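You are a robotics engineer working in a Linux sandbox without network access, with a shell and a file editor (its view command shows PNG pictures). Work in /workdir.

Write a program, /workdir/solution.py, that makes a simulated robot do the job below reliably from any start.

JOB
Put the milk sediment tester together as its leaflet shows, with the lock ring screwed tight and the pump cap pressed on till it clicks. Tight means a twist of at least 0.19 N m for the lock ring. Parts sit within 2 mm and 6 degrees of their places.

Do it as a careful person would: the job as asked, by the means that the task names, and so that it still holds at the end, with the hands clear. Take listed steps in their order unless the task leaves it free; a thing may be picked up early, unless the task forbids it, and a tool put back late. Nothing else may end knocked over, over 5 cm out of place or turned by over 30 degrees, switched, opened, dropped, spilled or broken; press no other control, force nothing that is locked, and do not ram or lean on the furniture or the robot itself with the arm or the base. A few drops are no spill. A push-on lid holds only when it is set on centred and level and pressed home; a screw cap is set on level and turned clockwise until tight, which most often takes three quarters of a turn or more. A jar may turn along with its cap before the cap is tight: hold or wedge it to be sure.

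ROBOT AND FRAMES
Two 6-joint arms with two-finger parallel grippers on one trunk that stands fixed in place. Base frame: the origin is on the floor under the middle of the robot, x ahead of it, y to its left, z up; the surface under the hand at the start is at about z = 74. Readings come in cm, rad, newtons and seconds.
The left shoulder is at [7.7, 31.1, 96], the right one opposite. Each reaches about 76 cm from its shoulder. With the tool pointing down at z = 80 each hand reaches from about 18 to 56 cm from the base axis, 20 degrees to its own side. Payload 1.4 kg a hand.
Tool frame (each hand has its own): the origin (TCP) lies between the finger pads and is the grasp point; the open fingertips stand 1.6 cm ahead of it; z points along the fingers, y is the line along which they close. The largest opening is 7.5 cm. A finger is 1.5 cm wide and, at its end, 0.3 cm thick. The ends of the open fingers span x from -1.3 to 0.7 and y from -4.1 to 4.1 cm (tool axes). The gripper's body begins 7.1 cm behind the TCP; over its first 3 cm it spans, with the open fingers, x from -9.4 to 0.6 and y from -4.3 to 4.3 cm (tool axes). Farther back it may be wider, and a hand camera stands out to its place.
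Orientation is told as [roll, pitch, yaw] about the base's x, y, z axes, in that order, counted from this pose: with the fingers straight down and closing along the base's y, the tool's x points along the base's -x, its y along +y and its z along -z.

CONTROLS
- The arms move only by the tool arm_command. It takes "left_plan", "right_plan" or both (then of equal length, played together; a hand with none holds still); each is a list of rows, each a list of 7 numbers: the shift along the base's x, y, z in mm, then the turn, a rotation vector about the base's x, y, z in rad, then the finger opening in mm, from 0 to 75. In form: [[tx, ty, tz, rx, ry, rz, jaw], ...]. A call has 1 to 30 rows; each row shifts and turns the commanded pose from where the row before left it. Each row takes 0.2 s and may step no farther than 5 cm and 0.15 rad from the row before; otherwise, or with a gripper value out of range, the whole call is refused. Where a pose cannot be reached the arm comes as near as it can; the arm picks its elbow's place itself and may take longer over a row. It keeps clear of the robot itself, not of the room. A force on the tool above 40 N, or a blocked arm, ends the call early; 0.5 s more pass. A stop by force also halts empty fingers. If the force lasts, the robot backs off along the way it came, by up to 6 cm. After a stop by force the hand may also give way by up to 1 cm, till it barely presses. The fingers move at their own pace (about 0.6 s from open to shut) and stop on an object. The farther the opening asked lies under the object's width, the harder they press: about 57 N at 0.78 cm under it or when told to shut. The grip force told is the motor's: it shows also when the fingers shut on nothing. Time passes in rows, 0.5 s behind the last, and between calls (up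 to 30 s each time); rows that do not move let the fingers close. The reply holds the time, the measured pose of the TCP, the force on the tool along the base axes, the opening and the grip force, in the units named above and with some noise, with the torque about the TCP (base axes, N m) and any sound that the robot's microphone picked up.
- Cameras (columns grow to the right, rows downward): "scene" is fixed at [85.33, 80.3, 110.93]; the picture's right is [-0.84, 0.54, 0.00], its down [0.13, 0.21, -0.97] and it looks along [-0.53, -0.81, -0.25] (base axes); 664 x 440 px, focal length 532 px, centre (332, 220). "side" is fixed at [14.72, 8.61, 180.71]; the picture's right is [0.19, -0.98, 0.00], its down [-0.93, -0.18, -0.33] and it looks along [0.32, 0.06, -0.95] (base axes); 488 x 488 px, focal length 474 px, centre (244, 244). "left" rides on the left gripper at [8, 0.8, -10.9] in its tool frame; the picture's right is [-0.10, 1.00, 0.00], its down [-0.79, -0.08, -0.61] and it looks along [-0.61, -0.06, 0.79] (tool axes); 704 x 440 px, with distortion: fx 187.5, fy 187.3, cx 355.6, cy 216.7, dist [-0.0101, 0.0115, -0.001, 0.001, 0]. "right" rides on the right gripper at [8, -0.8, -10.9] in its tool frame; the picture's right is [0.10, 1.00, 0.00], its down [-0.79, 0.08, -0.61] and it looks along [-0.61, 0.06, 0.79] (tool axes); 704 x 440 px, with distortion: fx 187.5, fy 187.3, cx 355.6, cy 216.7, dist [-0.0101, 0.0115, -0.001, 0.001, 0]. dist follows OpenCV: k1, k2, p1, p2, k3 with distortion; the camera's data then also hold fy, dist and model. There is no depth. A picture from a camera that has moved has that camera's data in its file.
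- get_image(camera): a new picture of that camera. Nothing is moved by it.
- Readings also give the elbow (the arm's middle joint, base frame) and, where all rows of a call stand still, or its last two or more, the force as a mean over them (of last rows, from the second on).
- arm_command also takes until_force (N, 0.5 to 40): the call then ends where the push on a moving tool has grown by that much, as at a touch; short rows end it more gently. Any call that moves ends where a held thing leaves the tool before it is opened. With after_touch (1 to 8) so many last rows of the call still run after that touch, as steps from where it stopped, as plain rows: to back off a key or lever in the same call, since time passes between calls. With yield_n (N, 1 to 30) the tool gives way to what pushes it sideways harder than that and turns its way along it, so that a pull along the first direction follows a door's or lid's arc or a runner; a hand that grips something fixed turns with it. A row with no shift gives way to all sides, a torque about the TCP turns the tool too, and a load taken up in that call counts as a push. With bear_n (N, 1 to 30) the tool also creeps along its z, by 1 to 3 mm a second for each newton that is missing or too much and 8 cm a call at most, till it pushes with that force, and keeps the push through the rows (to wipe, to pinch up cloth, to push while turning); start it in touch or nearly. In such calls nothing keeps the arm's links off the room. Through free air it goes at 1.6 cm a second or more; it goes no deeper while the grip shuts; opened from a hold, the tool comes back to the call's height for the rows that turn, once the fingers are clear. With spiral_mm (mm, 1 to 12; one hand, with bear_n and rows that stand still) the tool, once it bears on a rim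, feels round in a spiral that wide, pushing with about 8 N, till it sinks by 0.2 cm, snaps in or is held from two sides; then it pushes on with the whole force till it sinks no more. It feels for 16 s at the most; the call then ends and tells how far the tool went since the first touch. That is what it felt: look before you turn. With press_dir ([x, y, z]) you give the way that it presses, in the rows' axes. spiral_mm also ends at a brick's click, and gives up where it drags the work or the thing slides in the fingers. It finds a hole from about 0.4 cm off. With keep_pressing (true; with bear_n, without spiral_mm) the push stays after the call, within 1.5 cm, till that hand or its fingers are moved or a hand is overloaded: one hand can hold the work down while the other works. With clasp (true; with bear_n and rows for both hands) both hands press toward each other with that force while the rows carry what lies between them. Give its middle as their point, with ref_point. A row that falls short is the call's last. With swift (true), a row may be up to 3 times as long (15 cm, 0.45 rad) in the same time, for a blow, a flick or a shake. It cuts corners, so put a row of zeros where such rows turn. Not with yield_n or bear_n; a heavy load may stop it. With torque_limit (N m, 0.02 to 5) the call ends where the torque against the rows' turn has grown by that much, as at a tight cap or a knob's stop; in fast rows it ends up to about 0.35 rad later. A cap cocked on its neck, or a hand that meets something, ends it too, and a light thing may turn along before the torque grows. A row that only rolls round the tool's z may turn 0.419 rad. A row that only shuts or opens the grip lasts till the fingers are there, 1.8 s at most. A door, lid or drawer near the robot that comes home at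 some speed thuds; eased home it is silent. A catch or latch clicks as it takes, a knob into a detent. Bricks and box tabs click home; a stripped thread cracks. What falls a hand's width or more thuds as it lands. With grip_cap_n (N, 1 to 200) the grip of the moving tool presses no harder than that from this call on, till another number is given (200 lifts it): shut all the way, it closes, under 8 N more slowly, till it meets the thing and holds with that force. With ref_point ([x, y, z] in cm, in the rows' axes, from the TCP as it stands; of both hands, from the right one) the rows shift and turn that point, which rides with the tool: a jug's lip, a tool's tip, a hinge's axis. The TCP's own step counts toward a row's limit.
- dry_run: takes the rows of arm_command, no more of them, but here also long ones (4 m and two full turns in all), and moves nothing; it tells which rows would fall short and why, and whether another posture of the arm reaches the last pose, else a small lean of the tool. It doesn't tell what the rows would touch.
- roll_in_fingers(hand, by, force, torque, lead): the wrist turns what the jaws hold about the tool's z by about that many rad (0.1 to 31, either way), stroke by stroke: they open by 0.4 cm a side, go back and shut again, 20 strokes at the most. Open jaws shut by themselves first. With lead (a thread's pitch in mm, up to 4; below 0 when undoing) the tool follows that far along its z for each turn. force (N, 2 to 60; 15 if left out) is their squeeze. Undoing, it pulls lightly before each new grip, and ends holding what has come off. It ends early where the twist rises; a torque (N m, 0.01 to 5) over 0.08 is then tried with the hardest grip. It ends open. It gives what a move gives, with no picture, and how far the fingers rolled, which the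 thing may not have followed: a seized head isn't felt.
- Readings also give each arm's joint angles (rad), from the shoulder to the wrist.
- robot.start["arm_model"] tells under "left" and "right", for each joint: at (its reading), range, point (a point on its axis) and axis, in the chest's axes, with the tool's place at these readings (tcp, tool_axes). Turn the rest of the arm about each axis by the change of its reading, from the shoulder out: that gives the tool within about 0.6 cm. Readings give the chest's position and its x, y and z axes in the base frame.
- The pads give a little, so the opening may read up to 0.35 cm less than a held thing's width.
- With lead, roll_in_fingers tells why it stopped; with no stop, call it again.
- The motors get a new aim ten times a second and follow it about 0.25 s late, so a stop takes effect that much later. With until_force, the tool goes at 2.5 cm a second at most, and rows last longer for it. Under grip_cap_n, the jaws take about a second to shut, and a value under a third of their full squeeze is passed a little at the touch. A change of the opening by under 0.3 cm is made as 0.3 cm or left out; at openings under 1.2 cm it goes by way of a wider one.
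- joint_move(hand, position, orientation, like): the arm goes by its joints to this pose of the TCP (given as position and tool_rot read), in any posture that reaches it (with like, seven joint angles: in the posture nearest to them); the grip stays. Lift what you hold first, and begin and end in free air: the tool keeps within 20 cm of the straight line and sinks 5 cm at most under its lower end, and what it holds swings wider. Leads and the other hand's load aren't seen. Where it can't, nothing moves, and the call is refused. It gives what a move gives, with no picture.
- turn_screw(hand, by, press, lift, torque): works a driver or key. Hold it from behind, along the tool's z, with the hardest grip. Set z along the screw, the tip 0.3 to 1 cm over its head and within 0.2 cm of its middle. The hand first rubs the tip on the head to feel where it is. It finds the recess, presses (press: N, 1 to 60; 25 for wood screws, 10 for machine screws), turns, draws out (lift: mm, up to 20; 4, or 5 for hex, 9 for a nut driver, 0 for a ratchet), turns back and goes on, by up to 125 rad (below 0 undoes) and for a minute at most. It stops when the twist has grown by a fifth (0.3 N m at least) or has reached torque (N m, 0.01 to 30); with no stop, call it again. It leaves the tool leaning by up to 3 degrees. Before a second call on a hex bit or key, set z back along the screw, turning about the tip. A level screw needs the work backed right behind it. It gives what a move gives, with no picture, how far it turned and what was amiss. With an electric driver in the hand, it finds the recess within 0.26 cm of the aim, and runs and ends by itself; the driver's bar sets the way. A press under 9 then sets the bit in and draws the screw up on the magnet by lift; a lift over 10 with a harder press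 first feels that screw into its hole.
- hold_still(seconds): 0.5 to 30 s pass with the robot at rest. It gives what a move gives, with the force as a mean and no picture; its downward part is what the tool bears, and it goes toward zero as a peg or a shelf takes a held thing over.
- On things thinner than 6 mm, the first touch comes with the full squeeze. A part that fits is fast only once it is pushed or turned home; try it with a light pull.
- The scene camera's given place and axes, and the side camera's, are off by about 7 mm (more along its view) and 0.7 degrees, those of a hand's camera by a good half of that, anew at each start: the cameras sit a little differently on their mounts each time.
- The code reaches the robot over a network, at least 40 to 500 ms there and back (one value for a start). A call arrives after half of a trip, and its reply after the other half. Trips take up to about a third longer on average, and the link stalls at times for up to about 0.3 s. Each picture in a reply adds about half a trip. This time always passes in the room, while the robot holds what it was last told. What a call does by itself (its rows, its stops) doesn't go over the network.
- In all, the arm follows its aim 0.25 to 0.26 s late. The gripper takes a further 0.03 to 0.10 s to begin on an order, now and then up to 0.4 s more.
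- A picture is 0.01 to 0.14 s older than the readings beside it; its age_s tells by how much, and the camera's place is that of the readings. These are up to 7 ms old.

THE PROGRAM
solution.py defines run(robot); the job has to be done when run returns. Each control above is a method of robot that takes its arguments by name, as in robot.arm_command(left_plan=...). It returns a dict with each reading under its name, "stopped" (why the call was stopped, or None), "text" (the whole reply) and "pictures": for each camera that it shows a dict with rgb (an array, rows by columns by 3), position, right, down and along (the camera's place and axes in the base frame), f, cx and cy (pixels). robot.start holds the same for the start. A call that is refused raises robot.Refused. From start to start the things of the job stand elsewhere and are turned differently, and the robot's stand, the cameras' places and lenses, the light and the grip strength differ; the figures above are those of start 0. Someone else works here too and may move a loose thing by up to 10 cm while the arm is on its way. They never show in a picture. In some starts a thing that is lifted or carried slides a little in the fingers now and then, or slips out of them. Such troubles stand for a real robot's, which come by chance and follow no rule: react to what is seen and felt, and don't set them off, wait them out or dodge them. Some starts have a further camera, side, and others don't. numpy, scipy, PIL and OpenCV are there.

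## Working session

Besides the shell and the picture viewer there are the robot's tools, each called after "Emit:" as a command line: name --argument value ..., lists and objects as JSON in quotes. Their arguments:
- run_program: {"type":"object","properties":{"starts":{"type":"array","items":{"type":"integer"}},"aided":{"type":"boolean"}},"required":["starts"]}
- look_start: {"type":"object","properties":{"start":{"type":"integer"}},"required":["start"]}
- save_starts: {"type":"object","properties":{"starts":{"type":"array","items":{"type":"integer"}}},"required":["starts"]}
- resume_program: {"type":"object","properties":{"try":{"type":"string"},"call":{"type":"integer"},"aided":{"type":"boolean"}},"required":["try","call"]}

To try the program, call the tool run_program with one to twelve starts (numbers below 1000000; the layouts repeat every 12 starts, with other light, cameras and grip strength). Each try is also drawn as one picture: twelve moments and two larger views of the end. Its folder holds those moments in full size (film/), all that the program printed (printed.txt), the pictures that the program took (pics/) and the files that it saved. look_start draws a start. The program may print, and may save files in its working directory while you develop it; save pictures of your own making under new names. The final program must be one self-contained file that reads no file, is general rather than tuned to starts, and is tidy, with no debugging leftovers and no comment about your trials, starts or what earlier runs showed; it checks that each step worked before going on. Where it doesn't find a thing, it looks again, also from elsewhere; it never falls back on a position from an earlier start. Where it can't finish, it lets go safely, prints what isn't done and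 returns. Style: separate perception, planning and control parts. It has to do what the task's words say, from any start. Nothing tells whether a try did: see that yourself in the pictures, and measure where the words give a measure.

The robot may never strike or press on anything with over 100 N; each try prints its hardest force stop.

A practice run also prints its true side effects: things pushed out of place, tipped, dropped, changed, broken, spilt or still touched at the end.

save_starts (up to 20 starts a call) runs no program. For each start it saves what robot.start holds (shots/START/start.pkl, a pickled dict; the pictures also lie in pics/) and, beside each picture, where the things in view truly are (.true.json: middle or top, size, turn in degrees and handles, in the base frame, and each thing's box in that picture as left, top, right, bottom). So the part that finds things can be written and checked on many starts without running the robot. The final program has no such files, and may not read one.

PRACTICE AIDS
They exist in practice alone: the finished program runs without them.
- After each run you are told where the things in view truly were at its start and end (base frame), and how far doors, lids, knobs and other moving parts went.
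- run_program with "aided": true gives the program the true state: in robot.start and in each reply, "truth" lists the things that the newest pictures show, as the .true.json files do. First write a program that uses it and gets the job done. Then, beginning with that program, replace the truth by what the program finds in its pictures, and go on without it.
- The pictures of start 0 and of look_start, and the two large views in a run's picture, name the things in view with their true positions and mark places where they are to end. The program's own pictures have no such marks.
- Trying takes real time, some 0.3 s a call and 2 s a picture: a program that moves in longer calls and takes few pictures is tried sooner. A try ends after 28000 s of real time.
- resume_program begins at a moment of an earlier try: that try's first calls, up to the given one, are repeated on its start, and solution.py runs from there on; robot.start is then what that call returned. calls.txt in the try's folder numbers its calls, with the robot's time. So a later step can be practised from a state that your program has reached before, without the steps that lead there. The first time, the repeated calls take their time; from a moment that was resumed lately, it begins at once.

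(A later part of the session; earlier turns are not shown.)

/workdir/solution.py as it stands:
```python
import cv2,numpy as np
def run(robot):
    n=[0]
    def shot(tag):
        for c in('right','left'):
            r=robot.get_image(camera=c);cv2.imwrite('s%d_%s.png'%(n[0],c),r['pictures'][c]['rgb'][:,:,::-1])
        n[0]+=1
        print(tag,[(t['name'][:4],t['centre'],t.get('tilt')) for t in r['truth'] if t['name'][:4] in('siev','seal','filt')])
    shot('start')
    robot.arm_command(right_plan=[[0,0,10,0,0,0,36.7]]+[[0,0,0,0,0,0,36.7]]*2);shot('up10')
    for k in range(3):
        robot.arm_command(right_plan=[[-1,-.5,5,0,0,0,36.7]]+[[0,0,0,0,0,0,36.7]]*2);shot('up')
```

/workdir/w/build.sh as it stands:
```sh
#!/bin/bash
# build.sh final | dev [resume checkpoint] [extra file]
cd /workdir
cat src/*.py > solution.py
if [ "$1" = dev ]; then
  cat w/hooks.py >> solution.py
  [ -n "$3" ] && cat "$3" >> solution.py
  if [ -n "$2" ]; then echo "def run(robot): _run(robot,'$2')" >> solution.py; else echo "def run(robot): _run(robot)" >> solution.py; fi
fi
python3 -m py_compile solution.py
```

```bash
cd /workdir; cat src/e_find.py; cat w/hooks.py
```

```text
# ======================================================================================
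# Perception: finding the foot and the parts
# ======================================================================================

class Colour:
    """A colour as logarithms of red/green, blue/green and brightness, each relative to the bench's."""

    def __init__(self, usual, spread):
        self.usual, self.spread = np.array(usual), np.array(spread)

    def likeness(self, view, X, shaded=False):
        rgb = (view.sample(view.project(X), method=cv2.INTER_LINEAR) + 1) / view.bench_colour
        found = np.log(np.stack([rgb[..., 0] / rgb[..., 1], rgb[..., 2] / rgb[..., 1], rgb.mean(-1)], -1))
        miss = (found - self.usual) / self.spread
        if shaded:
            miss = 0.6 * np.dstack([miss[..., 0], miss[..., 1], miss[..., 2].clip(min=0)])[0]
        return np.exp(-0.125 * (miss ** 2).sum(-1) ** 2)

    def votes(self, views, X, scene=(), shaded=False):
        """How alike the views that see each point find it, from 0 to 1. shaded: be lenient, as near a hand."""
        seen = np.array([view.sees(X, scene) for view in views])
        votes = (np.array([self.likeness(view, X, shaded) for view in views]) * seen).sum(0) / (seen.sum(0) + 0.5)
        return np.where(seen.any(0), votes, 0.2 * shaded)


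TEAL = Colour((-0.42, 0.14, -0.55), (0.2, 0.08, 0.5))
WHITE = Colour((0.17, 0.09, 0.45), (0.06, 0.05, 0.24))
GLASSY = Colour((0.15, 0.09, 0.3), (0.06, 0.05, 0.3))
CREAM = Colour((0.2, -0.02, 0.53), (0.06, 0.045, 0.18))
BLUE = Colour((-0.45, 0.92, -0.7), (0.45, 0.35, 0.7))
BRASS = Colour((0.32, -1.25, -0.6), (0.17, 0.55, 0.9))
RED = Colour((1.15, -0.1, -0.5), (0.3, 0.2, 0.6))
BARE = Colour((0, 0, 0), (0.06, 0.06, 0.35))
FLAT = np.eye(3)[:2]  # the level directions


def spread_axes(tilts, count):
    """Directions at these tilts from upright, count of them for each."""
    tilt, heading = combinations(deg(tilts), np.arange(count) * 2 * np.pi / count)
    return level(heading) * np.sin(tilt)[:, None] + np.outer(np.cos(tilt), UP)


class Part(Body):
    """A loose part of the tester; its pose is None while it is not known."""

    def __init__(self, name, shape, seat, grip, gates, colour, core, clarity, usual_axes=(UP,)):
        super().__init__(shape, None)
        self.name, self.grip, self.gates, self.colour, self.usual_axes = name, grip, gates, colour, usual_axes
        self.seat = seat  # how high over the bench its foot is in the finished tester
        self.core = core  # (r, z) of the circle on which its colour shows best
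        self.clarity = clarity  # the agreement that its edges usually reach
        self.probes = core[0] * level(np.arange(12) * np.pi / 6) + core[1] * UP
        if shape is BARREL:  # its glass shows best when it lies, its flange when it stands
            self.probes[1::2] = np.outer(np.linspace(3, 8.5, 6), UP)
        self.symmetric = shape in (SIEVE, SEAL, PAD)
        self.in_hand = None  # its pose in the tool's frame, while it is held
        self.doubt = 0.6  # how far off that may be
        self.last_seen = None  # where to begin a search for it
        # How far off the tester's axis it may seem; this grows with each centring, to allow for errors in measuring.
        self.tolerance = {BARREL: 0.22, LOCK: 0.22, CAP: 0.35}.get(shape, 0.17)
        self.to_fasten = shape in (LOCK, CAP)

    @property
    def middle(self):
        return self.pose.apply(UP * self.shape.height / 2)

    @property
    def room_under_fingers(self):
        """How far the held part can sink into an opening before the fingertips come to its rim."""
        return self.in_hand.local(Gripper.REACH)[:, 2].min()

    def pinch(self, in_hand):
        """At this pose in the tool's frame: the middle of the stretch of its axis between the fingers, or None."""
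        X = in_hand.apply(np.outer(np.linspace(0, self.shape.height, 30), UP))
        beyond = (X @ Gripper.GRASP[:, :3].T - Gripper.GRASP[:, 3]).max(1).clip(min=0)
        return X[beyond < beyond.min() + 0.05].mean(0) if beyond.min() < min(0.4, 0.2 + 0.25 * self.shape.height) else None

    def heart(self, axis):
        """The point, from its origin, round which its colour shows best when its axis points this way."""
        return axis * (self.shape.height / 2 if self.shape is BARREL and axis[2] < 0.7 else self.core[1])

    def posed(self, spot, axis):
        return Body(self.shape, Pose(spot - self.heart(axis), rot_between(UP, axis)))

    def merits(self, views, bodies, scene, shaded=False):
        """How well the pictures bear out that the part is each of the bodies: about 1 if so, under 0.5 if not.

        Edges that the things around account for are no evidence.
        """
        near = [thing for thing in scene if min(thing.gap(body.pose.p) for body in bodies) < self.shape.height + 5]
        rivals = [[Outline(view, thing, scene) for thing in near] for view in views]
        merits = []
        for body in bodies:
            score, count = 0.0, 5.0
            for view, others in zip(views, rivals):
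                outline = Outline(view, body, scene, 3.0)
                count += 0.25 * outline.weight.sum()
                for other in others:
                    outline.cede(other)
                support, weight = outline.support()
                score, count = score + support[0], count + 0.75 * weight
            screens = [*scene, Body(COLLAR, body.pose)] if self.shape is CAP else scene
            colour = self.colour.votes(views, body.pose.apply(self.probes), screens, shaded).mean()
            merits.append(score / count / self.clarity * (1 if self.shape is SIEVE else min(0.3 + 2.5 * colour, 1)))  # the sieve mirrors the room
        return merits

    def merit(self, views, scene):
        return self.merits(views, [self], scene, shaded=True)[0]

    def matches(self, views, poses, shifts, scene, freedom, shaded=True, count=4, admit=bool):
        """Slide and fit the part from each of the poses; gives (merit, pose) for the most promising admitted outcomes."""
        peaks = []
        for pose in poses:
            score = agreement(views, Body(self.shape, pose), scene, shifts)[0]
            for _ in range(3):
                k = score.argmax()
                peaks.append((score[k], Body(self.shape, pose.shifted(shifts[k]))))
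                score[norm(shifts - shifts[k], axis=1) < 0.55] = -1
        bodies = list(itertools.islice((body for _, body in sorted(peaks, key=first, reverse=True) if admit(body.pose)), count))
        for body in bodies:
            fit(views, [body], [body.believe(*freedom)], (3, 2, 1.5), scene)
        return list(zip(self.merits(views, bodies, scene, shaded), (body.pose for body in bodies))) if bodies else []


def parts_in_order():
    """The parts in the order in which the leaflet has them fitted."""
    return [
        Part("drain insert", INSERT, 5.8, Grip(4.48, 8, 0.55, 1.35, 30, 0.3), [Gate(FOOT, NECK_TOP, 1.05)], WHITE, (1.6, 1.8), 0.57),
        Part("sieve disc", SIEVE, 7.7, Grip(3.46, 6, 0.28, 0.62, 25), [Gate(INSERT, 2.3, 0.28)], WHITE, (1, 0.6), 0.6),
        Part("seal ring", SEAL, 8.1, Grip(4.48, 5.5, 0.55, 0.4, 30), [Gate(SIEVE, 1.0, 0.48)], BLUE, (2.03, 0.7), 0.68),
        Part("filter pad", PAD, 8.7, Grip(3.33, 2.5, 0.17, 0.21, 15), [Gate(SEAL, 1.4, 0.1)], CREAM, (1, 0.25), 0.75),
        Part("tester barrel", BARREL, 9.1, Grip(3.7, 10, 0.9, 6, 45, 7), [Gate(SEAL, 1.4, 0.27, 0.1)], GLASSY, (1.8, 0.5), 0.32),
        Part("lock ring", LOCK, 6.05, Grip(5.7, 20, 0.9, 2.9, 57, 2.9),
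             [Gate(BARREL, 10, 1.5, 0.2), Gate(BARREL, 10, 1.5, 0.08, 4), Gate(BARREL, 0.8, 1, 0.1), Gate(FOOT, NECK_TOP, 0.35)],
             BRASS, (2.5, 2.5), 0.68),
        Part("pump cap", CAP, 18.0, Grip(4.8, 15, 0.9, 0, 60, 6.0), [Gate(BARREL, 10, 0.95, 0.08)], RED, (1.5, 5.39), 0.62, spread_axes([90], 24)),
    ]


def lowest(body):
    """The height of a turned body's lowest point."""
    rims = np.array([(r, z) for r, *ends in body.shape.drums for z in ends])
    rise = body.pose.axis[2]
    heights = rims[:, 1] * rise - rims[:, 0] * np.sqrt(max(1 - rise ** 2, 0))
    if body.shape.ball:
        heights = np.append(heights, body.shape.ball[1] * rise - np.interp(rise ** 2, (0, 1), body.shape.ball[::2]))
    return body.pose.p[2] + heights.min()


def surface_points(shape):
    round_it = level(np.arange(10) * np.pi / 5)
    rings = [r * round_it + UP * z for r, z0, z1 in shape.drums for z in np.linspace(z0, z1, 2 + int((z1 - z0) / 2))]
    if shape.ball:
        rings.append(UP * shape.ball[1] + np.array(shape.ball)[[0, 0, 2]] * spread_axes([20, 55, 90], 8))
    return np.vstack(rings)


def colour_spots(views, colour, radius, area, heights, count, admit=len):
    """The likeliest middles of a circle of this colour. area: (pose, half sizes) of a level rectangle."""
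    step, (frame, half) = 0.3, area
    ticks = [np.arange(-h, h + step, step) for h in half]
    flat = frame.apply(np.array(combinations(*ticks, [0.0])).T) * (1, 1, 0)
    seen = np.array([view.sees(flat + UP * np.mean(heights)) for view in views])
    r = step * np.hypot(*np.meshgrid(*[np.arange(-18, 19)] * 2))
    circle, round_it = (np.exp(-0.5 * ((r - at) / 0.3) ** 2) for at in (radius, radius + 1.7))
    spots = []
    for z in heights:
        X = flat + UP * z
        votes = (np.array([colour.likeness(view, X) for view in views]) * seen).sum(0) / (seen.sum(0) + 1)
        merit = cv2.filter2D((votes ** 2).reshape(len(ticks[0]), -1), -1, circle / circle.sum() - 1.5 * round_it / round_it.sum())
        peaks = np.flatnonzero((merit >= cv2.dilate(merit, np.ones((5, 5)))) & (merit > 0.003))
        spots += [(merit.flat[k], X[k]) for k in peaks]
    chosen = []
    for _, spot in sorted(spots, key=first, reverse=True):
        if len(chosen) < count and all(norm(spot - other) > 1.8 for other in chosen) and admit(spot):
            chosen.append(spot)
    return chosen


def best_views(views, point, scene, count):
    """The views that show the surroundings of a point largest and clearest."""
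    X = point + lattice(1.5, 1.5)
    worth = np.array([view.sees(X, scene).mean() ** 2 / norm(view.pose.p - point) for view in views])
    return [views[k] for k in np.argsort(-worth)[:count] if worth[k] > 0]


def slide_to_best(views, bodies, shifts, scene=()):
    """Move each body by the shift at which the pictures agree most with it; gives the best bodies first."""
    scores = []
    for body in bodies:
        score = agreement(views, body, scene, shifts)[0]
        body.pose = body.pose.shifted(shifts[score.argmax()])
        scores.append(score.max())
    return [bodies[k] for k in np.argsort(scores)[::-1]]


def find_foot(views):
    """The tester's foot and its tray, or None."""
    for spot in colour_spots(views, TEAL, 3.2, (Pose((52, 0, 0)), (26, 40)), [BENCH + 3.5], 4):
        near = best_views(views, spot, (), 8)
        turns = heading_of(spot) + deg(np.arange(-90, 90, 5))
        guesses = [Body(FOOT, Pose((*spot[:2], BENCH), axis_rot(2, turn))) for turn in turns]
        guesses = slide_to_best(near, guesses, lattice(2.1, 0.3, FLAT))[:3]
        for foot in guesses:
            fit(near, [foot], [foot.believe(1, (0.01, 0.01, 0.1))], (4, 3, 2))
        foot = max(guesses, key=lambda guess: agreement(near, guess)[0])
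        if agreement(near, foot)[0] > 0.4:
            sides = [Body(TRAY, foot.pose @ Pose(R=axis_rot(2, turn)) @ TRAY_BESIDE_FOOT) for turn in (0, np.pi)]
            tray = slide_to_best(views, sides, lattice(2.1, 0.3, FLAT), [foot])[0]
            fit(views, [tray], [tray.believe(1, (0.01, 0.01, 0.1))], (3, 2), [foot])
            foot.pose = foot.pose @ Pose(R=axis_rot(2, np.pi * sides.index(tray)))
            return foot, tray
    return None


def find_leaflet(points, foot):
    """The board that leans behind the foot, from spots on its print, with the space behind it. Or None."""
    P = foot.pose.local(points)
    P = P[(P[:, 0] > 6) & (P[:, 0] < 45) & (np.abs(P[:, 1]) < 45) & (P[:, 2] > 1) & (P[:, 2] < 32)]
    turns, leans = combinations(deg(np.arange(-30, 31, 1.5)), deg(np.arange(0, 50, 1.5)))
    axes = axis_rot(2, turns) @ axis_rot(1, leans)
    counts = np.array([np.convolve(np.histogram(P @ R[:, 0], 250, (0, 50))[0], np.ones(3), "same") for R in axes])
    k, depth = np.unravel_index(counts.argmax(), counts.shape)
    on = P @ axes[k]
    on = on[np.abs(on[:, 0] - 0.2 * (depth + 0.5)) < 0.5]
    if len(on) < 30:
        return None
    left, right = np.percentile(on[:, 1], (2, 98))
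    depth = np.median(on[:, 0])
    board = Block((8, max(right - left + 6, 2 * LEAFLET_WIDTH - (right - left) - 6), 32), 0.1, 0)
    return Body(board, foot.pose @ Pose(R=axes[k]) @ Pose((depth + 4, (left + right) / 2, depth * np.tan(leans[k]) - 1)))


def find_clutter(views, foot):
    """Points beside the work place at which something stands on the bench."""
    ticks = np.arange(37, 64, 0.7)
    X = foot.pose.apply(np.array(combinations(np.arange(-22, 23, 0.7), np.r_[ticks, -ticks], [0.0])).T)
    seen = np.array([view.sees(X) for view in views])
    bare = seen & (np.array([BARE.likeness(view, X) for view in views]) > 0.5)
    return X[(bare.sum(0) < 2) & (seen.sum(0) > 1)]


def hover(body, scene):
    """How far a body's lowest point is over the nearest flat top that lies under it: the bench's, the tray's or the foot's."""
    under = (body.pose.apply(surface_points(body.shape)) + body.pose.apply(UP * body.shape.height / 2)) / 2 * (1, 1, 0)
    tops = [z for thing in scene for z in FLAT_TOPS.get(thing.shape, ()) if thing.gap(under + UP * (BENCH + z - 0.2)).min() < 0.3]
    return min(lowest(body) - BENCH - np.array([0, *tops]), key=abs)


def plausibility(part, pose, scene):
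    """1 for a pose in which the part can be at rest, less for one without support, 0 for one inside something."""
    body = Body(part.shape, pose)
    outline = part.shape.outline
    corners = [r * level(np.arange(10) * np.pi / 5) + z * UP for r, z in (*outline, *(outline + np.roll(outline, 1, 0)) / 2)]
    points = pose.apply(np.vstack([surface_points(part.shape), part.probes, *corners]))
    touched = [thing for thing in scene if thing.gap(points).min() < 0.4]
    tester = [thing for thing in touched if isinstance(thing, Part) and thing.pose.p[2] > BENCH + 5]
    if lowest(body) < BENCH - 0.5 or any(thing.gap(points).min() < -0.4 for thing in touched if thing not in tester):
        return 0
    if tester:
        sunk = norm((pose.p - tester[0].pose.p)[:2]) < 1.5 and lowest(body) < BENCH + part.seat - 0.3
        return float(not sunk and all(thing.hides(pose.apply(part.probes), pose.p + 50 * UP).mean() <= 0.6 for thing in tester))
    tilt = angle_between(pose.axis, UP)
    steady = min(tilt, np.pi - tilt, abs(tilt - np.pi / 2)) < deg(8)
    support = 1 - np.clip(abs(hover(body, scene)) - 0.15, 0, 0.3) if steady or touched else 0.7
    return max(support, 0.9 * any(isinstance(thing, Part) or thing.shape is FOOT for thing in touched))


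def find_part(part, views, area, scene, clutter, hints=(), heights=()):
    """Search the area for the part: at rest in its usual attitude, at rest in any, and then anyhow. Gives (merit, pose)."""

    def has_room(spot):
        return (norm((clutter - spot)[:, :2], axis=1) < 2).sum() < 6

    def plausible(pose):
        return all(has_room(pose.apply(UP * z)) for z in np.linspace(0, part.shape.height, 3)) and plausibility(part, pose, scene)

    def match(spot, axes, shifts):
        near = best_views(views, spot, scene, 6)
        bodies = [part.posed(spot, axis) for axis in axes if near]
        poses = [body.pose if shifts[:, 2].any() else body.pose.shifted(-hover(body, scene) * UP) for body in bodies]
        found = part.matches(near, poses, shifts, scene, (0.5, 0.1), False, 3 + len(poses) // 20, plausible)
        return [(merit * plausible(pose), pose) for merit, pose in found]

    tilts, density = (range(12, 91, 13), 30) if part.symmetric else (range(15, 181, 15), 24)
    anyhow = np.vstack([UP, *(spread_axes([tilt], max(1, round(density * np.sin(deg(tilt))))) for tilt in tilts)])
    usual = -lowest(part.posed(np.zeros(3), part.usual_axes[0]))
    spots = colour_spots(views, part.colour, part.core[0], area, BENCH + np.array([usual, 2.5, *heights]), 10,
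                         lambda spot: has_room(spot) and all(thing.gap(spot) > 0.1 for thing in scene))
    trials = [*((hint, anyhow, lattice(3.4, 0.2, FLAT)) for hint in hints if part.symmetric),
              *((spot, spread_axes([92], 36), lattice(3.4, 0.2, FLAT)) for spot in spots[:3] if hints and part.shape is BARREL),
              *((spot, part.usual_axes, lattice(1.8, 0.15, FLAT)) for spot in spots),
              *((spot, anyhow, lattice(1.2, 0.2, FLAT)) for spot in spots[:2]),
              *((spot, anyhow, lattice(1.05, 0.35)) for spot in (*hints, *spots[:2]))]
    best = 0, None
    for trial in trials:
        best = max([best, *match(*trial)], key=first)
        if best[0] > 0.85:
            return best
    if best[0] > 0.4:
        pose = best[1]
        best = max([best, *match(pose.p + part.heart(pose.axis), spread_axes([7, 14, 22], 8) @ pose.R.T, lattice(0.6, 0.15))], key=first)
    return best
# development hooks, executed in the namespace of the solution
import pickle as _pk, io as _io, time as _time, os as _os, traceback as _tb
np.set_printoptions(precision=2,suppress=True,linewidth=200)
_G=globals()
class _P(_pk.Pickler):
    def persistent_id(s,o):
        if isinstance(o,type) and _G.get(o.__name__) is o: return ('g',o.__name__)
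        if id(o) in _CONST: return ('g',_CONST[id(o)])
        if isinstance(o,np.ndarray) and o.ndim==3 and o.shape[0]>300:
            return ('pic',_PICS.get(_sig(o))) if o.dtype==np.uint8 else ('drop',0)
        if o is _S.get('robot') and o is not None: return ('robot',0)
    def reducer_override(s,o):
        if isinstance(o,Gripper): return Gripper,(o.half*2,)
        if isinstance(o,View): return _new,(type(o),),{k:v for k,v in o.__dict__.items() if k not in('image','field','features')}
        if type(o).__name__ in _G and _G[type(o).__name__] is type(o): return _new,(type(o),),o.__dict__
        return NotImplemented
def _new(c): return object.__new__(c)
class _U(_pk.Unpickler):
    def persistent_load(s,p):
        if p[0]=='g': return _G[p[1]]
        if p[0]=='pic': return cv2.imread(p[1])[:,:,::-1].copy() if p[1] else None
        if p[0]=='robot': return _S.get('robot')
_CONST={id(v):k for k,v in list(_G.items()) if isinstance(v,(Turned,Group,Colour)) or k=='_new'}
_PICS={};_S={'truth':{},'calls':0,'n':0}
def _sig(a): return hash(a[::16,::16].tobytes())
def _dumps(o): f=_io.BytesIO();_P(f).dump(o);return f.getvalue()
def _loads(b): return _U(_io.BytesIO(b)).load()
def _log(*a):
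    _print('[%d %.0fs]'%(_S['calls'],_S['A'].link.readings['time']),*a,file=_S.setdefault('log',None) or _S.__setitem__('log',open('log.txt','w')) or _S['log'],flush=True)
import builtins as _bi
_print=_bi.print
def _both(*a):
    e=__import__('sys').exc_info()[1]
    if e is not None and not isinstance(e,(Failure,DeadEnd,_Done)): a=(*a,'BUG',_tb.format_exc())
    _log(*a);_print('[%d]'%_S['calls'],*a,flush=True)
def _err(part):
    t=_S['truth'].get(part.name)
    if t is None or part.pose is None: return ''
    P=_S['A'].place;s=' est-true %s tilt %.0f/%s'%(np.round((part.middle-t['centre']-_S.get('bias',0))*10,1),np.degrees(angle_between(part.pose.axis,UP)),t.get('tilt'))
    return s
def _wrap(cls,name,after=None,snap=False,before=None):
    f=getattr(cls,name)
    def g(self,*a,**k):
        if before: before(self,*a,**k)
        if snap:
            _S['n']+=1;_pk.dump((_S['n'],name,_dumps((self,a,k)),dict(_S['truth'])),_S['snap']);_S['snap'].flush()
        r=f(self,*a,**k)
        if after: after(r,self,*a,**k)
        return r
    setattr(cls,name,g)
def _install_hooks():
    def call(r,link,name,**k):
        _S['calls']+=1
        for t in r.get('truth') or []: _S['truth'][t['name']]=t
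        if name=='get_image':
            c=k['camera'];_os.makedirs('im',exist_ok=True);fn=_os.path.abspath('im/%d_%s.png'%(_S['calls'],c));rgb=r['pictures'][c]['rgb'];cv2.imwrite(fn,rgb[:,:,::-1],[cv2.IMWRITE_PNG_COMPRESSION,1]);_PICS[_sig(rgb)]=fn
        if r.get('stopped'): _log('STOP',r['stopped'][:90])
        for l in r['text'].splitlines():
            if l.startswith('heard'): _log(l)
        _pk.dump((_S['calls'],name,k,{a:b for a,b in r.items() if a not in('pictures','truth','text')}),_S['rec'])
    _wrap(Link,'call',call)
    def off(P,part): return '%s'%np.round((part.pose.p-P.seat_of(part).p)*10,1)
    _wrap(WorkPlace,'calibrate',lambda r,P,v:_log('#%d calibrate'%_S['n'],r and P.foot.pose.p,P.leaflet is not None),True)
    _wrap(WorkPlace,'search',lambda r,P,p,v,*a:_log('#%d search'%_S['n'],p.name,len(v),'%.2f'%r[0],r[1] and r[1].p,_err(p)),True)
    _wrap(WorkPlace,'track',lambda r,P,p,v,*a,**k:_log('#%d track'%_S['n'],p.name,r,'%.2f'%p.merit(v,P.others(p)),_err(p)),True)
    def held(r,P,p,v):
        t=_S['truth'].get(p.name);tr=''
        if t: tr='true off %s'%np.round((np.array(t['centre'])-UP*(p.shape.height/2+p.seat)-_S['foot'](P))*10,1)
        _log('#%d held'%_S['n'],p.name[:6],'%.2f'%(r and p.merit(v,P.others(p))),'off',off(P,p),'tilt %.1f/%s'%(np.degrees(angle_between(p.pose.axis,UP)),t and t.get('tilt')),tr if len(v)>1 else _err(p),'in hand',p.in_hand and p.in_hand.p)
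    _wrap(WorkPlace,'track_held',held,True)
    _wrap(WorkPlace,'inspect',held if 0 else lambda r,P,p,v:held(r,P,p,v),True)
    def foot(P):
        c=P.foot.pose.p.copy();c[2]=74
        if abs(heading_of(P.foot.pose.R[:,0]))<0.1: c[:2]=np.round(c[:2])
        return c
    _S['foot']=foot
    def tr(part,r):
        if r.hand is None or not np.isfinite(r.cost): return
        g=part.pose@r.hold;_log('PLAN',part.name,'cost %.1f'%r.cost,r.hand.name,'hd %.0f tilt %.0f'%(np.degrees(heading_of(g.R[:,1]))-90,np.degrees(angle_between(g.axis,-UP))),'stage',r.stage and r.stage.p)
    f=_G['plan_transfer']
    def pt(*a): r=f(*a);tr(*r);return r
    _G['plan_transfer']=pt
    _wrap(Hand,'shut',lambda r,h,f:_log('shut',h.name,h.opening,*(['ring %.2f'%(_S['A'].place.parts[5].pose.p[2]-BENCH)] if h.load is None else [])))
    _wrap(WorkPlace,'check_stack',before=lambda P,v:P.stack and _log('top merit %.2f'%P.stack[-1].merit(v,P.others(P.stack[-1]))))
    def ck(A):
        part=A.place.next_part;tag='%s%s'%(part.name.split()[0],'F' if part in A.place.stack else '');_log('==== checkpoint',tag)
        open('ck_%d.pkl'%_S['calls'],'wb').write(_pk.dumps((_dumps(A),_S['calls'],_S['truth'],_PICS)))
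    _wrap(Assembler,'advance',before=ck)
    _wrap(Assembler,'wind_up',lambda r,A,h,arc,p,t:_log('wind_up',r,'need %.2f'%t,'got %.2f'%h.twist(p)))
    if '_extra_hooks' in _G: _extra_hooks()
def _run(robot,resume=None):
    _G['print']=_both;_install_hooks();_S.update(robot=robot,snap=open('snaps.pkl','wb'),rec=open('rec.pkl','wb'));t0=_time.time()
    for t in robot.start.get('truth') or []: _S['truth'][t['name']]=t
    if resume:
        b,_S['calls'],tr,pics=_pk.load(open(resume,'rb'));_PICS.update(pics);_S['truth']={**tr,**_S['truth']};A=_loads(b)
        for h in A.hands: _PICS[_sig(h.first_shot[0]['rgb'])]=[v for v in pics.values() if v.endswith('0_%s.png'%h.name)][0]
        fresh={p.name:p for p in parts_in_order()}
        for p in A.place.parts:
            for k in('grip','gates','clarity','core','probes','colour'): setattr(p,k,getattr(fresh[p.name],k))
            p.__dict__.setdefault('to_fasten',p.shape in(LOCK,CAP))
        for p in A.place.parts: p.__dict__.setdefault('doubt',.6);p.__dict__.setdefault('tolerance',fresh[p.name].tolerance)
        for h in A.hands: h.__dict__.setdefault('tried',[]);h.__dict__.setdefault('asked',np.zeros(3))
        A.place.__dict__.setdefault('clutter',np.zeros((0,3)))
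        A.place.__dict__.setdefault('borders',{1:39.,-1:39.})
        A.__dict__.setdefault('futile_searches',0)
        A.__dict__.setdefault('random',np.random.default_rng(0))
        Assembler.survey=lambda s:None
    else:
        _os.makedirs('im',exist_ok=True)
        for c in HANDS:
            fn=_os.path.abspath('im/0_%s.png'%c);rgb=robot.start['pictures'][c]['rgb'];cv2.imwrite(fn,rgb[:,:,::-1]);_PICS[_sig(rgb)]=fn
        A=Assembler(robot)
    _S['A']=A
    try: A.run()
    except _Done: pass
    except Exception: _tb.print_exc(file=__import__('sys').stdout)
    if _S['truth'] and A.place.foot is not None:
        _both('TRUE off',*['%s %s'%(p.name[:4],np.round((np.array(_S['truth'][p.name]['centre'])-UP*(p.shape.height/2+p.seat)-_S['foot'](A.place))*10).astype(int)) for p in A.place.parts if p.name in _S['truth']])
    _S['rec'].flush();_both('END real %.0fs cpu %.0fs stack %d'%(_time.time()-t0,_time.process_time(),len(A.place.stack)))
class _Done(BaseException): pass
```

```bash
cd /workdir; w/build.sh dev /workdir/runs/046_start226/ck_592.pkl; tail -3 solution.py; ls runs/046_start226/ck_* | head -30; grep -n "checkpoint\|PLAN\|barrel" runs/046_start226/log.txt | tail -40
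```

```text
    _S['rec'].flush();_both('END real %.0fs cpu %.0fs stack %d'%(_time.time()-t0,_time.process_time(),len(A.place.stack)))
class _Done(BaseException): pass
def run(robot): _run(robot,'/workdir/runs/046_start226/ck_592.pkl')
runs/046_start226/ck_1027.pkl
runs/046_start226/ck_1035.pkl
runs/046_start226/ck_107.pkl
runs/046_start226/ck_123.pkl
runs/046_start226/ck_133.pkl
runs/046_start226/ck_162.pkl
runs/046_start226/ck_171.pkl
runs/046_start226/ck_180.pkl
runs/046_start226/ck_242.pkl
runs/046_start226/ck_401.pkl
runs/046_start226/ck_448.pkl
runs/046_start226/ck_46.pkl
runs/046_start226/ck_472.pkl
runs/046_start226/ck_488.pkl
runs/046_start226/ck_509.pkl
runs/046_start226/ck_522.pkl
runs/046_start226/ck_53.pkl
runs/046_start226/ck_568.pkl
runs/046_start226/ck_592.pkl
runs/046_start226/ck_61.pkl
runs/046_start226/ck_671.pkl
runs/046_start226/ck_695.pkl
runs/046_start226/ck_706.pkl
runs/046_start226/ck_731.pkl
runs/046_start226/ck_743.pkl
runs/046_start226/ck_761.pkl
runs/046_start226/ck_769.pkl
runs/046_start226/ck_78.pkl
runs/046_start226/ck_786.pkl
runs/046_start226/ck_794.pkl
196:[845 2309s] PLAN tester barrel cost 1.5 left hd 80 tilt 35 stage None
197:[851 2328s] #122 track tester barrel True 0.67  est-true [-286.5  341.6   28.9] tilt 0/92
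198:[854 2333s] #123 track tester barrel True 0.52  est-true [-287.3  338.6   28.8] tilt 0/92
199:[857 2337s] #124 track tester barrel True 0.50  est-true [-288.7  336.5   28.3] tilt 0/92
200:[862 2343s] #125 track tester barrel True 0.66  est-true [-285.3  339.2   28.2] tilt 0/92
201:[868 2351s] #126 track tester barrel True 0.66  est-true [-285.4  338.8   28.3] tilt 0/92
205:[873 2362s] tester barrel: it slipped out of the fingers
206:[873 2362s] ==== checkpoint tester
207:[886 2389s] #128 search tester barrel 2 0.79 [68.49  7.88 74.2 ]  est-true [  6.9 -11.6  31. ] tilt 1/92
208:[894 2437s] #129 search tester barrel 4 0.72 [ 41.73 -33.77  74.05]  est-true [-259.5 -435.    29.1] tilt 7/92
209:[902 2490s] #130 search tester barrel 6 0.60 [47.04 26.24 74.02] 
210:[910 2540s] #131 search tester barrel 8 0.53 [ 39.52 -51.93  73.97] 
211:[914 2580s] #132 search tester barrel 9 0.56 [47.68 27.02 75.15] 
212:[922 2632s] #133 search tester barrel 11 0.53 [46.37 26.81 74.  ] 
213:[930 2682s] #134 search tester barrel 13 0.51 [47.41 26.82 75.38] 
214:[938 2735s] #135 search tester barrel 14 0.50 [47.6  26.45 75.27] 
215:[946 2791s] #136 search tester barrel 14 0.56 [47.55 26.73 75.36] 
216:[954 2848s] #137 search tester barrel 14 0.50 [47.06 28.94 76.25] 
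217:[962 2905s] #138 search tester barrel 14 0.50 [47.06 28.94 76.25] 
218:[970 2956s] #139 search tester barrel 14 0.58 [ 38.85 -52.84  74.22] 
219:[978 3011s] #140 search tester barrel 14 0.65 [ 40.16 -49.85  74.38]  est-true [-276.1 -610.5   28.2] tilt 25/92
220:[978 3011s] ==== checkpoint tester
221:[978 3011s] tester barrel: there is no way to take hold of it
222:[978 3011s] ==== checkpoint tester
223:[982 3051s] #141 search tester barrel 1 0.57 [ 36.79 -54.66  82.13] 
224:[986 3075s] #142 search tester barrel 2 0.85 [70.13 15.75 74.48]  est-true [25.6 81.6 31.4] tilt 18/92
225:[995 3122s] #143 search tester barrel 4 0.76 [47.2  27.01 73.93]  est-true [-205.9  177.9   28.3] tilt 1/92
226:[1003 3172s] #144 search tester barrel 6 0.63 [ 39.6  -50.03  83.4 ]  est-true [-257.5 -596.1   29.6] tilt 150/92
227:[1007 3213s] #145 search tester barrel 7 0.63 [ 36.77 -50.95  74.08]  est-true [-314.7 -595.7   29.4] tilt 7/92
228:[1011 3252s] #146 search tester barrel 8 0.61 [ 37.9  -51.24  73.95] 
229:[1019 3303s] #147 search tester barrel 10 0.61 [ 37.9  -51.24  73.95] 
230:[1027 3357s] #148 search tester barrel 12 0.76 [46.69 24.38 76.83]  est-true [-212.5  202.4    1.5] tilt 97/92
231:[1027 3357s] ==== checkpoint tester
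232:[1027 3357s] PLAN tester barrel cost 1.6 left hd -269 tilt 27 stage None
233:[1033 3401s] #149 track tester barrel False -0.25  est-true [-212.5  202.4    1.5] tilt 97/92
234:[1035 3406s] tester barrel: it is no longer where it was seen
235:[1035 3406s] ==== checkpoint tester
236:[1045 3430s] #150 search tester barrel 2 0.87 [ 44.46 -33.51  73.9 ]  est-true [-233.3 -426.2   28. ] tilt 0/92
237:[1053 3457s] #151 search tester barrel 4 0.93 [53.21 -5.57 76.68]  est-true [-169.1 -184.2   29.3] tilt 62/92
238:[1055 3480s] Not done: tester barrel, lock ring, pump cap
```

Emit:
resume_program --try "046_start226" --call 592 --aided true

```text
start 226: the program ran to its end; ended at 2189 s after 371 calls; force stops 0; side effects: mag vial was pushed out of place; picture: runs/050_start226/film.png
truly, at the start (base frame, cm): drain insert middle [32.7, 7.0, 75.1], turned -17.0 degrees; sieve disc middle [48.3, 13.7, 76.4], turned -85.0 degrees; seal ring middle [42.6, 31.8, 74.7], turned -100.0 degrees; filter pad middle [43.0, 14.0, 76.4], turned -90.0 degrees; tester barrel middle [62.8, 13.9, 79.0], turned 79.0 degrees; lock ring middle [56.3, -24.2, 76.2], turned -19.0 degrees; pump cap middle [39.4, -19.6, 76.4], turned -70.0 degrees; test sample middle [39.0, 43.5, 78.0], turned -90.0 degrees; test sample middle [46.5, 43.5, 78.0], turned -90.0 degrees; test sample middle [39.0, 51.0, 78.0], turned -90.0 degrees; test sample middle [54.0, 43.5, 78.0], turned -90.0 degrees; test sample middle [46.5, 51.0, 78.0], turned -90.0 degrees; test sample middle [39.0, 58.5, 78.0], turned -90.0 degrees; clamp knob middle [46.0, -42.5, 75.1], turned -90.0 degrees; test sample middle [46.5, 58.5, 78.0], turned -90.0 degrees
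truly, at the end (base frame, cm): drain insert middle [51.9, 0.0, 80.9], turned 60.0 degrees; sieve disc middle [51.9, 0.0, 82.2], turned 167.0 degrees; seal ring middle [51.9, 0.1, 82.8], turned -150.0 degrees; filter pad middle [51.9, 0.0, 82.9], turned -138.0 degrees; tester barrel middle [68.1, 8.2, 76.0], turned 92.0 degrees; lock ring middle [56.3, -24.2, 76.2], turned -19.0 degrees; pump cap middle [39.4, -19.6, 76.4], turned -70.0 degrees; test sample middle [35.9, 26.8, 78.0], turned 167.0 degrees; test sample middle [46.5, 43.5, 78.0], turned -90.0 degrees; test sample middle [39.0, 51.0, 78.0], turned -90.0 degrees; rubber stopper middle [37.8, -50.5, 75.9], turned -90.0 degrees; clamp knob middle [46.0, -42.5, 75.1], turned -90.0 degrees; rubber stopper middle [43.0, -50.5, 75.9], turned -90.0 degrees; test sample middle [46.5, 51.0, 78.0], turned -90.0 degrees; rubber stopper middle [37.8, -56.5, 75.9], turned -90.0 degrees; test sample middle [54.0, 43.5, 78.0], turned -90.0 degrees
[643] tester barrel: the fingers missed it
[664] tester barrel: the tester barrel is no longer where it was seen
[691] tester barrel: there is no way to take hold of it
[706] tester barrel: it lies otherwise than it seemed
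[720] tester barrel: the tester barrel is no longer where it was seen
[793] tester barrel: it can't be lined up
[823] tester barrel: it lies otherwise than it seemed
[836] tester barrel: the tester barrel is no longer where it was seen
[889] tester barrel: the fingers missed it
[921] tester barrel: the fingers missed it
[958] tester barrel: the fingers missed it
[963] Not done: tester barrel, lock ring, pump cap
[963] TRUE off drai [-1  0  0] siev [-1  0  0] seal [-1  1  0] filt [-1  0  0] test [ 161   82 -121] lock [  43 -242  -61] pump [-126 -196 -197]
[963] END real 774s cpu 482s stack 4
```

```bash
cd /workdir; cat runs/050_start226/log.txt | cut -c1-200
```

```text
[592 1113s] ==== checkpoint tester
[607 1143s] #1 held tester 0.42 off [-1.2 -1.5 -1.2] tilt 12.1/92 true off [ 158.   91. -120.] in hand [4.71 0.02 5.85]
[615 1171s] #2 search tester barrel 4 0.95 [62.88  8.09 76.19]  est-true [ 0.  -1.7 -1.3] tilt 92/92
[615 1171s] ==== checkpoint tester
[615 1171s] PLAN tester barrel cost 9.5 left hd 10 tilt 36 stage [34.74 -0.11 76.25]
[621 1196s] #3 track tester barrel True 0.97  est-true [ 0.1 -1.7 -0.5] tilt 92/92
[624 1201s] #4 track tester barrel True 1.02  est-true [ 0.8 -1.7 -0.9] tilt 92/92
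[637 1220s] #5 track tester barrel True 0.96  est-true [-1.1 -2.5 -0.4] tilt 92/92
[641 1225s] #6 track tester barrel True 1.00  est-true [-1.  -2.5 -0.4] tilt 92/92
[643 1230s] shut left 4.28
[643 1230s] tester barrel: the fingers missed it
[643 1230s] ==== checkpoint tester
[656 1259s] #7 search tester barrel 2 0.98 [ 41.96 -34.98  79.51]  est-true [-279.7 -444.7   79.4] tilt 25/92
[656 1259s] ==== checkpoint tester
[656 1259s] PLAN tester barrel cost 0.3 right hd -8 tilt 58 stage None
[662 1294s] #8 track tester barrel False 0.30  est-true [-279.7 -444.7   79.4] tilt 25/92
[664 1299s] tester barrel: the tester barrel is no longer where it was seen
[664 1299s] ==== checkpoint tester
[674 1325s] #9 search tester barrel 2 0.48 [ 37.61 -57.2   76.41] 
[678 1356s] #10 search tester barrel 3 0.61 [70.36 16.49 76.32] 
[686 1408s] #11 search tester barrel 5 0.82 [37.46 50.62 74.22]  est-true [-299.1  413.8   30.8] tilt 7/92
[691 1455s] #12 search tester barrel 6 1.10 [38.92 43.89 73.92]  est-true [-287.8  348.1   28.1] tilt 3/92
[691 1455s] ==== checkpoint tester
[691 1455s] tester barrel: there is no way to take hold of it
[691 1455s] ==== checkpoint tester
[698 1487s] #13 search tester barrel 2 0.93 [39.21 43.57 73.93]  est-true [-288.7  347.1   28.2] tilt 2/92
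[698 1487s] ==== checkpoint tester
[698 1487s] PLAN tester barrel cost 0.9 left hd 50 tilt 46 stage None
[704 1509s] #14 track tester barrel True 0.69  est-true [-296.5  337.5   28.8] tilt 0/92
[706 1513s] tester barrel: it lies otherwise than it seemed
[706 1513s] ==== checkpoint tester
[706 1513s] PLAN tester barrel cost 0.9 left hd 20 tilt 40 stage None
[709 1521s] #15 track tester barrel True 0.65  est-true [-294.8  343.    28.9] tilt 0/92
[712 1526s] #16 track tester barrel True 0.46  est-true [-294.9  342.9   28.7] tilt 0/92
[718 1535s] #17 track tester barrel False 0.32  est-true [-294.9  342.9   28.7] tilt 0/92
[720 1539s] tester barrel: the tester barrel is no longer where it was seen
[720 1539s] ==== checkpoint tester
[730 1563s] #18 search tester barrel 2 0.92 [39.05 43.19 74.14]  est-true [-289.3  343.1   30.4] tilt 1/92
[730 1563s] ==== checkpoint tester
[730 1563s] PLAN tester barrel cost 1.3 left hd 90 tilt 40 stage None
[736 1589s] #19 track tester barrel True 0.77  est-true [-286.1  340.8   28.8] tilt 0/92
[740 1595s] #20 track tester barrel True 0.62  est-true [-285.6  341.4   28.5] tilt 0/92
[744 1601s] #21 track tester barrel True 0.57  est-true [-286.2  346.4   27.9] tilt 0/92
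[751 1610s] #22 track tester barrel True 0.63  est-true [-287.4  347.4   28. ] tilt 0/92
[754 1614s] #23 track tester barrel True 0.58  est-true [-285.7  347.6   28. ] tilt 0/92
[756 1619s] shut left 4.05
[758 1621s] #24 held tester 0.64 off [-132.1  443.6  -70.3] tilt 1.5/92  est-true [-290.7  353.9   49.3] tilt 2/92 in hand [ 3.71 -0.02  6.95]
[765 1637s] top merit 0.99
[767 1637s] #25 held tester 0.41 off [  3.9 -16.5  17.1] tilt 8.8/92 true off [ 159.   89. -120.] in hand [3.07 0.01 9.07]
[771 1645s] #26 held tester 0.37 off [ 2.2 -5.8 15. ] tilt 3.4/92 true off [ 159.   89. -120.] in hand [ 2.64 -0.07  9.51]
[774 1649s] #27 held tester 0.36 off [ 2.5 -4.9 13.4] tilt 2.7/92 true off [ 159.   89. -120.] in hand [ 2.26 -0.14  9.9 ]
[777 1652s] #28 held tester 0.42 off [-3.6  5.9 14.6] tilt 3.4/92 true off [ 159.   89. -120.] in hand [ 2.72 -0.11  9.49]
[782 1659s] #29 held tester 0.36 off [ 0.3 -5.2 13. ] tilt 2.7/92 true off [ 159.   89. -120.] in hand [ 2.38 -0.09  9.73]
[790 1669s] #30 held tester 0.40 off [-1.6  7.4 13.9] tilt 3.7/92 true off [ 159.   89. -120.] in hand [ 2.83 -0.1   9.45]
[793 1676s] tester barrel: it can't be lined up
[793 1676s] ==== checkpoint tester
[797 1686s] #31 held tester 0.69 off [-150.1  260.6  -59.3] tilt 3.8/92  est-true [-306.7  171.2   60.2] tilt 4/92 in hand [ 3.53 -0.18  8.79]
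[799 1690s] #32 held tester 0.00 off [-141.1  262.4  -82.2] tilt 2.1/92  est-true [-299.2  172.8   37.4] tilt 2/92 in hand [ 3.53 -0.18  8.79]
[813 1722s] #33 held filter 0.99 off [-0.7 -0.4  0.1] tilt 0.3/0 true off [-1.  0.  0.] in hand [ 0.51 -0.03  1.82]
[813 1722s] top merit 0.99
[813 1722s] ==== checkpoint tester
[813 1722s] PLAN tester barrel cost 0.1 right hd 60 tilt 49 stage None
[818 1736s] #34 track tester barrel True 0.44  est-true [-320.4  174.3   28.5] tilt 0/92
[821 1741s] #35 track tester barrel True 0.45  est-true [-322.5  176.    27.9] tilt 0/92
[823 1746s] tester barrel: it lies otherwise than it seemed
[823 1746s] ==== checkpoint tester
[823 1746s] PLAN tester barrel cost 0.4 right hd -270 tilt 53 stage None
[826 1754s] #36 track tester barrel True 0.48  est-true [-319.1  177.    28.8] tilt 0/92
[829 1759s] #37 track tester barrel True 0.47  est-true [-319.3  178.3   28.6] tilt 0/92
[834 1766s] #38 track tester barrel False 0.35  est-true [-319.3  178.3   28.6] tilt 0/92
[836 1771s] tester barrel: the tester barrel is no longer where it was seen
[836 1771s] ==== checkpoint tester
[846 1798s] #39 search tester barrel 2 0.71 [36.48 26.8  74.04]  est-true [-319.1  176.3   29.1] tilt 6/92
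[854 1850s] #40 search tester barrel 4 0.84 [62.77  8.03 76.2 ]  est-true [-1.8 -1.3 -0.6] tilt 92/92
[862 1904s] #41 search tester barrel 6 0.82 [62.95  8.02 76.18]  est-true [-0.  -1.6 -1.1] tilt 92/92
[862 1904s] ==== checkpoint tester
[862 1904s] PLAN tester barrel cost 10.9 left hd 9 tilt 45 stage [34.74 -0.11 76.25]
[868 1948s] #42 track tester barrel True 0.88  est-true [ 0.2 -0.5 -1.2] tilt 92/92
[871 1954s] #43 track tester barrel True 1.03  est-true [ 0.1 -1.5 -1.2] tilt 92/92
[876 1961s] #44 track tester barrel True 0.78  est-true [-8.6  1.6 -2.8] tilt 92/92
[882 1969s] #45 track tester barrel True 1.32  est-true [-1.5  1.4 -0.5] tilt 92/92
[887 1976s] #46 track tester barrel True 1.21  est-true [-1.5  1.5 -0.2] tilt 92/92
[889 1981s] shut left 4.35
[889 1981s] tester barrel: the fingers missed it
[889 1981s] ==== checkpoint tester
[902 2010s] #47 search tester barrel 2 0.81 [62.98  7.87 76.17]  est-true [-0.3 -1.2 -0.3] tilt 92/92
[902 2010s] ==== checkpoint tester
[902 2010s] PLAN tester barrel cost 9.5 left hd 2 tilt 43 stage [34.74 -0.11 76.25]
[908 2054s] #48 track tester barrel True 1.02  est-true [ 0.1 -1.2 -0.6] tilt 92/92
[915 2065s] #49 track tester barrel True 1.21  est-true [-0.1 -1.1 -1. ] tilt 92/92
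[919 2071s] #50 track tester barrel True 1.08  est-true [-0.4 -1.  -0.8] tilt 92/92
[921 2076s] shut left 4.2
[921 2076s] tester barrel: the fingers missed it
[921 2076s] ==== checkpoint tester
[934 2104s] #51 search tester barrel 2 0.85 [63.13  7.91 76.14]  est-true [ 0.2 -1.2 -0.6] tilt 92/92
[934 2104s] ==== checkpoint tester
[934 2104s] PLAN tester barrel cost 10.9 left hd 2 tilt 43 stage [34.74 -0.11 76.25]
[940 2149s] #52 track tester barrel True 1.09  est-true [ 0.2 -1.3 -0.8] tilt 92/92
[944 2156s] #53 track tester barrel True 1.16  est-true [ 0.3 -1.4 -1. ] tilt 92/92
[948 2162s] #54 track tester barrel True 1.09  est-true [-0.5 -1.2 -0.6] tilt 92/92
[956 2172s] #55 track tester barrel True 1.09  est-true [-0.3 -1.1 -0.9] tilt 92/92
[958 2178s] shut left 4.22
[958 2178s] tester barrel: the fingers missed it
[963 2189s] Not done: tester barrel, lock ring, pump cap
[963 2189s] TRUE off drai [-1  0  0] siev [-1  0  0] seal [-1  1  0] filt [-1  0  0] test [ 161   82 -121] lock [  43 -242  -61] pump [-126 -196 -197]
[963 2189s] END real 774s cpu 482s stack 4
```

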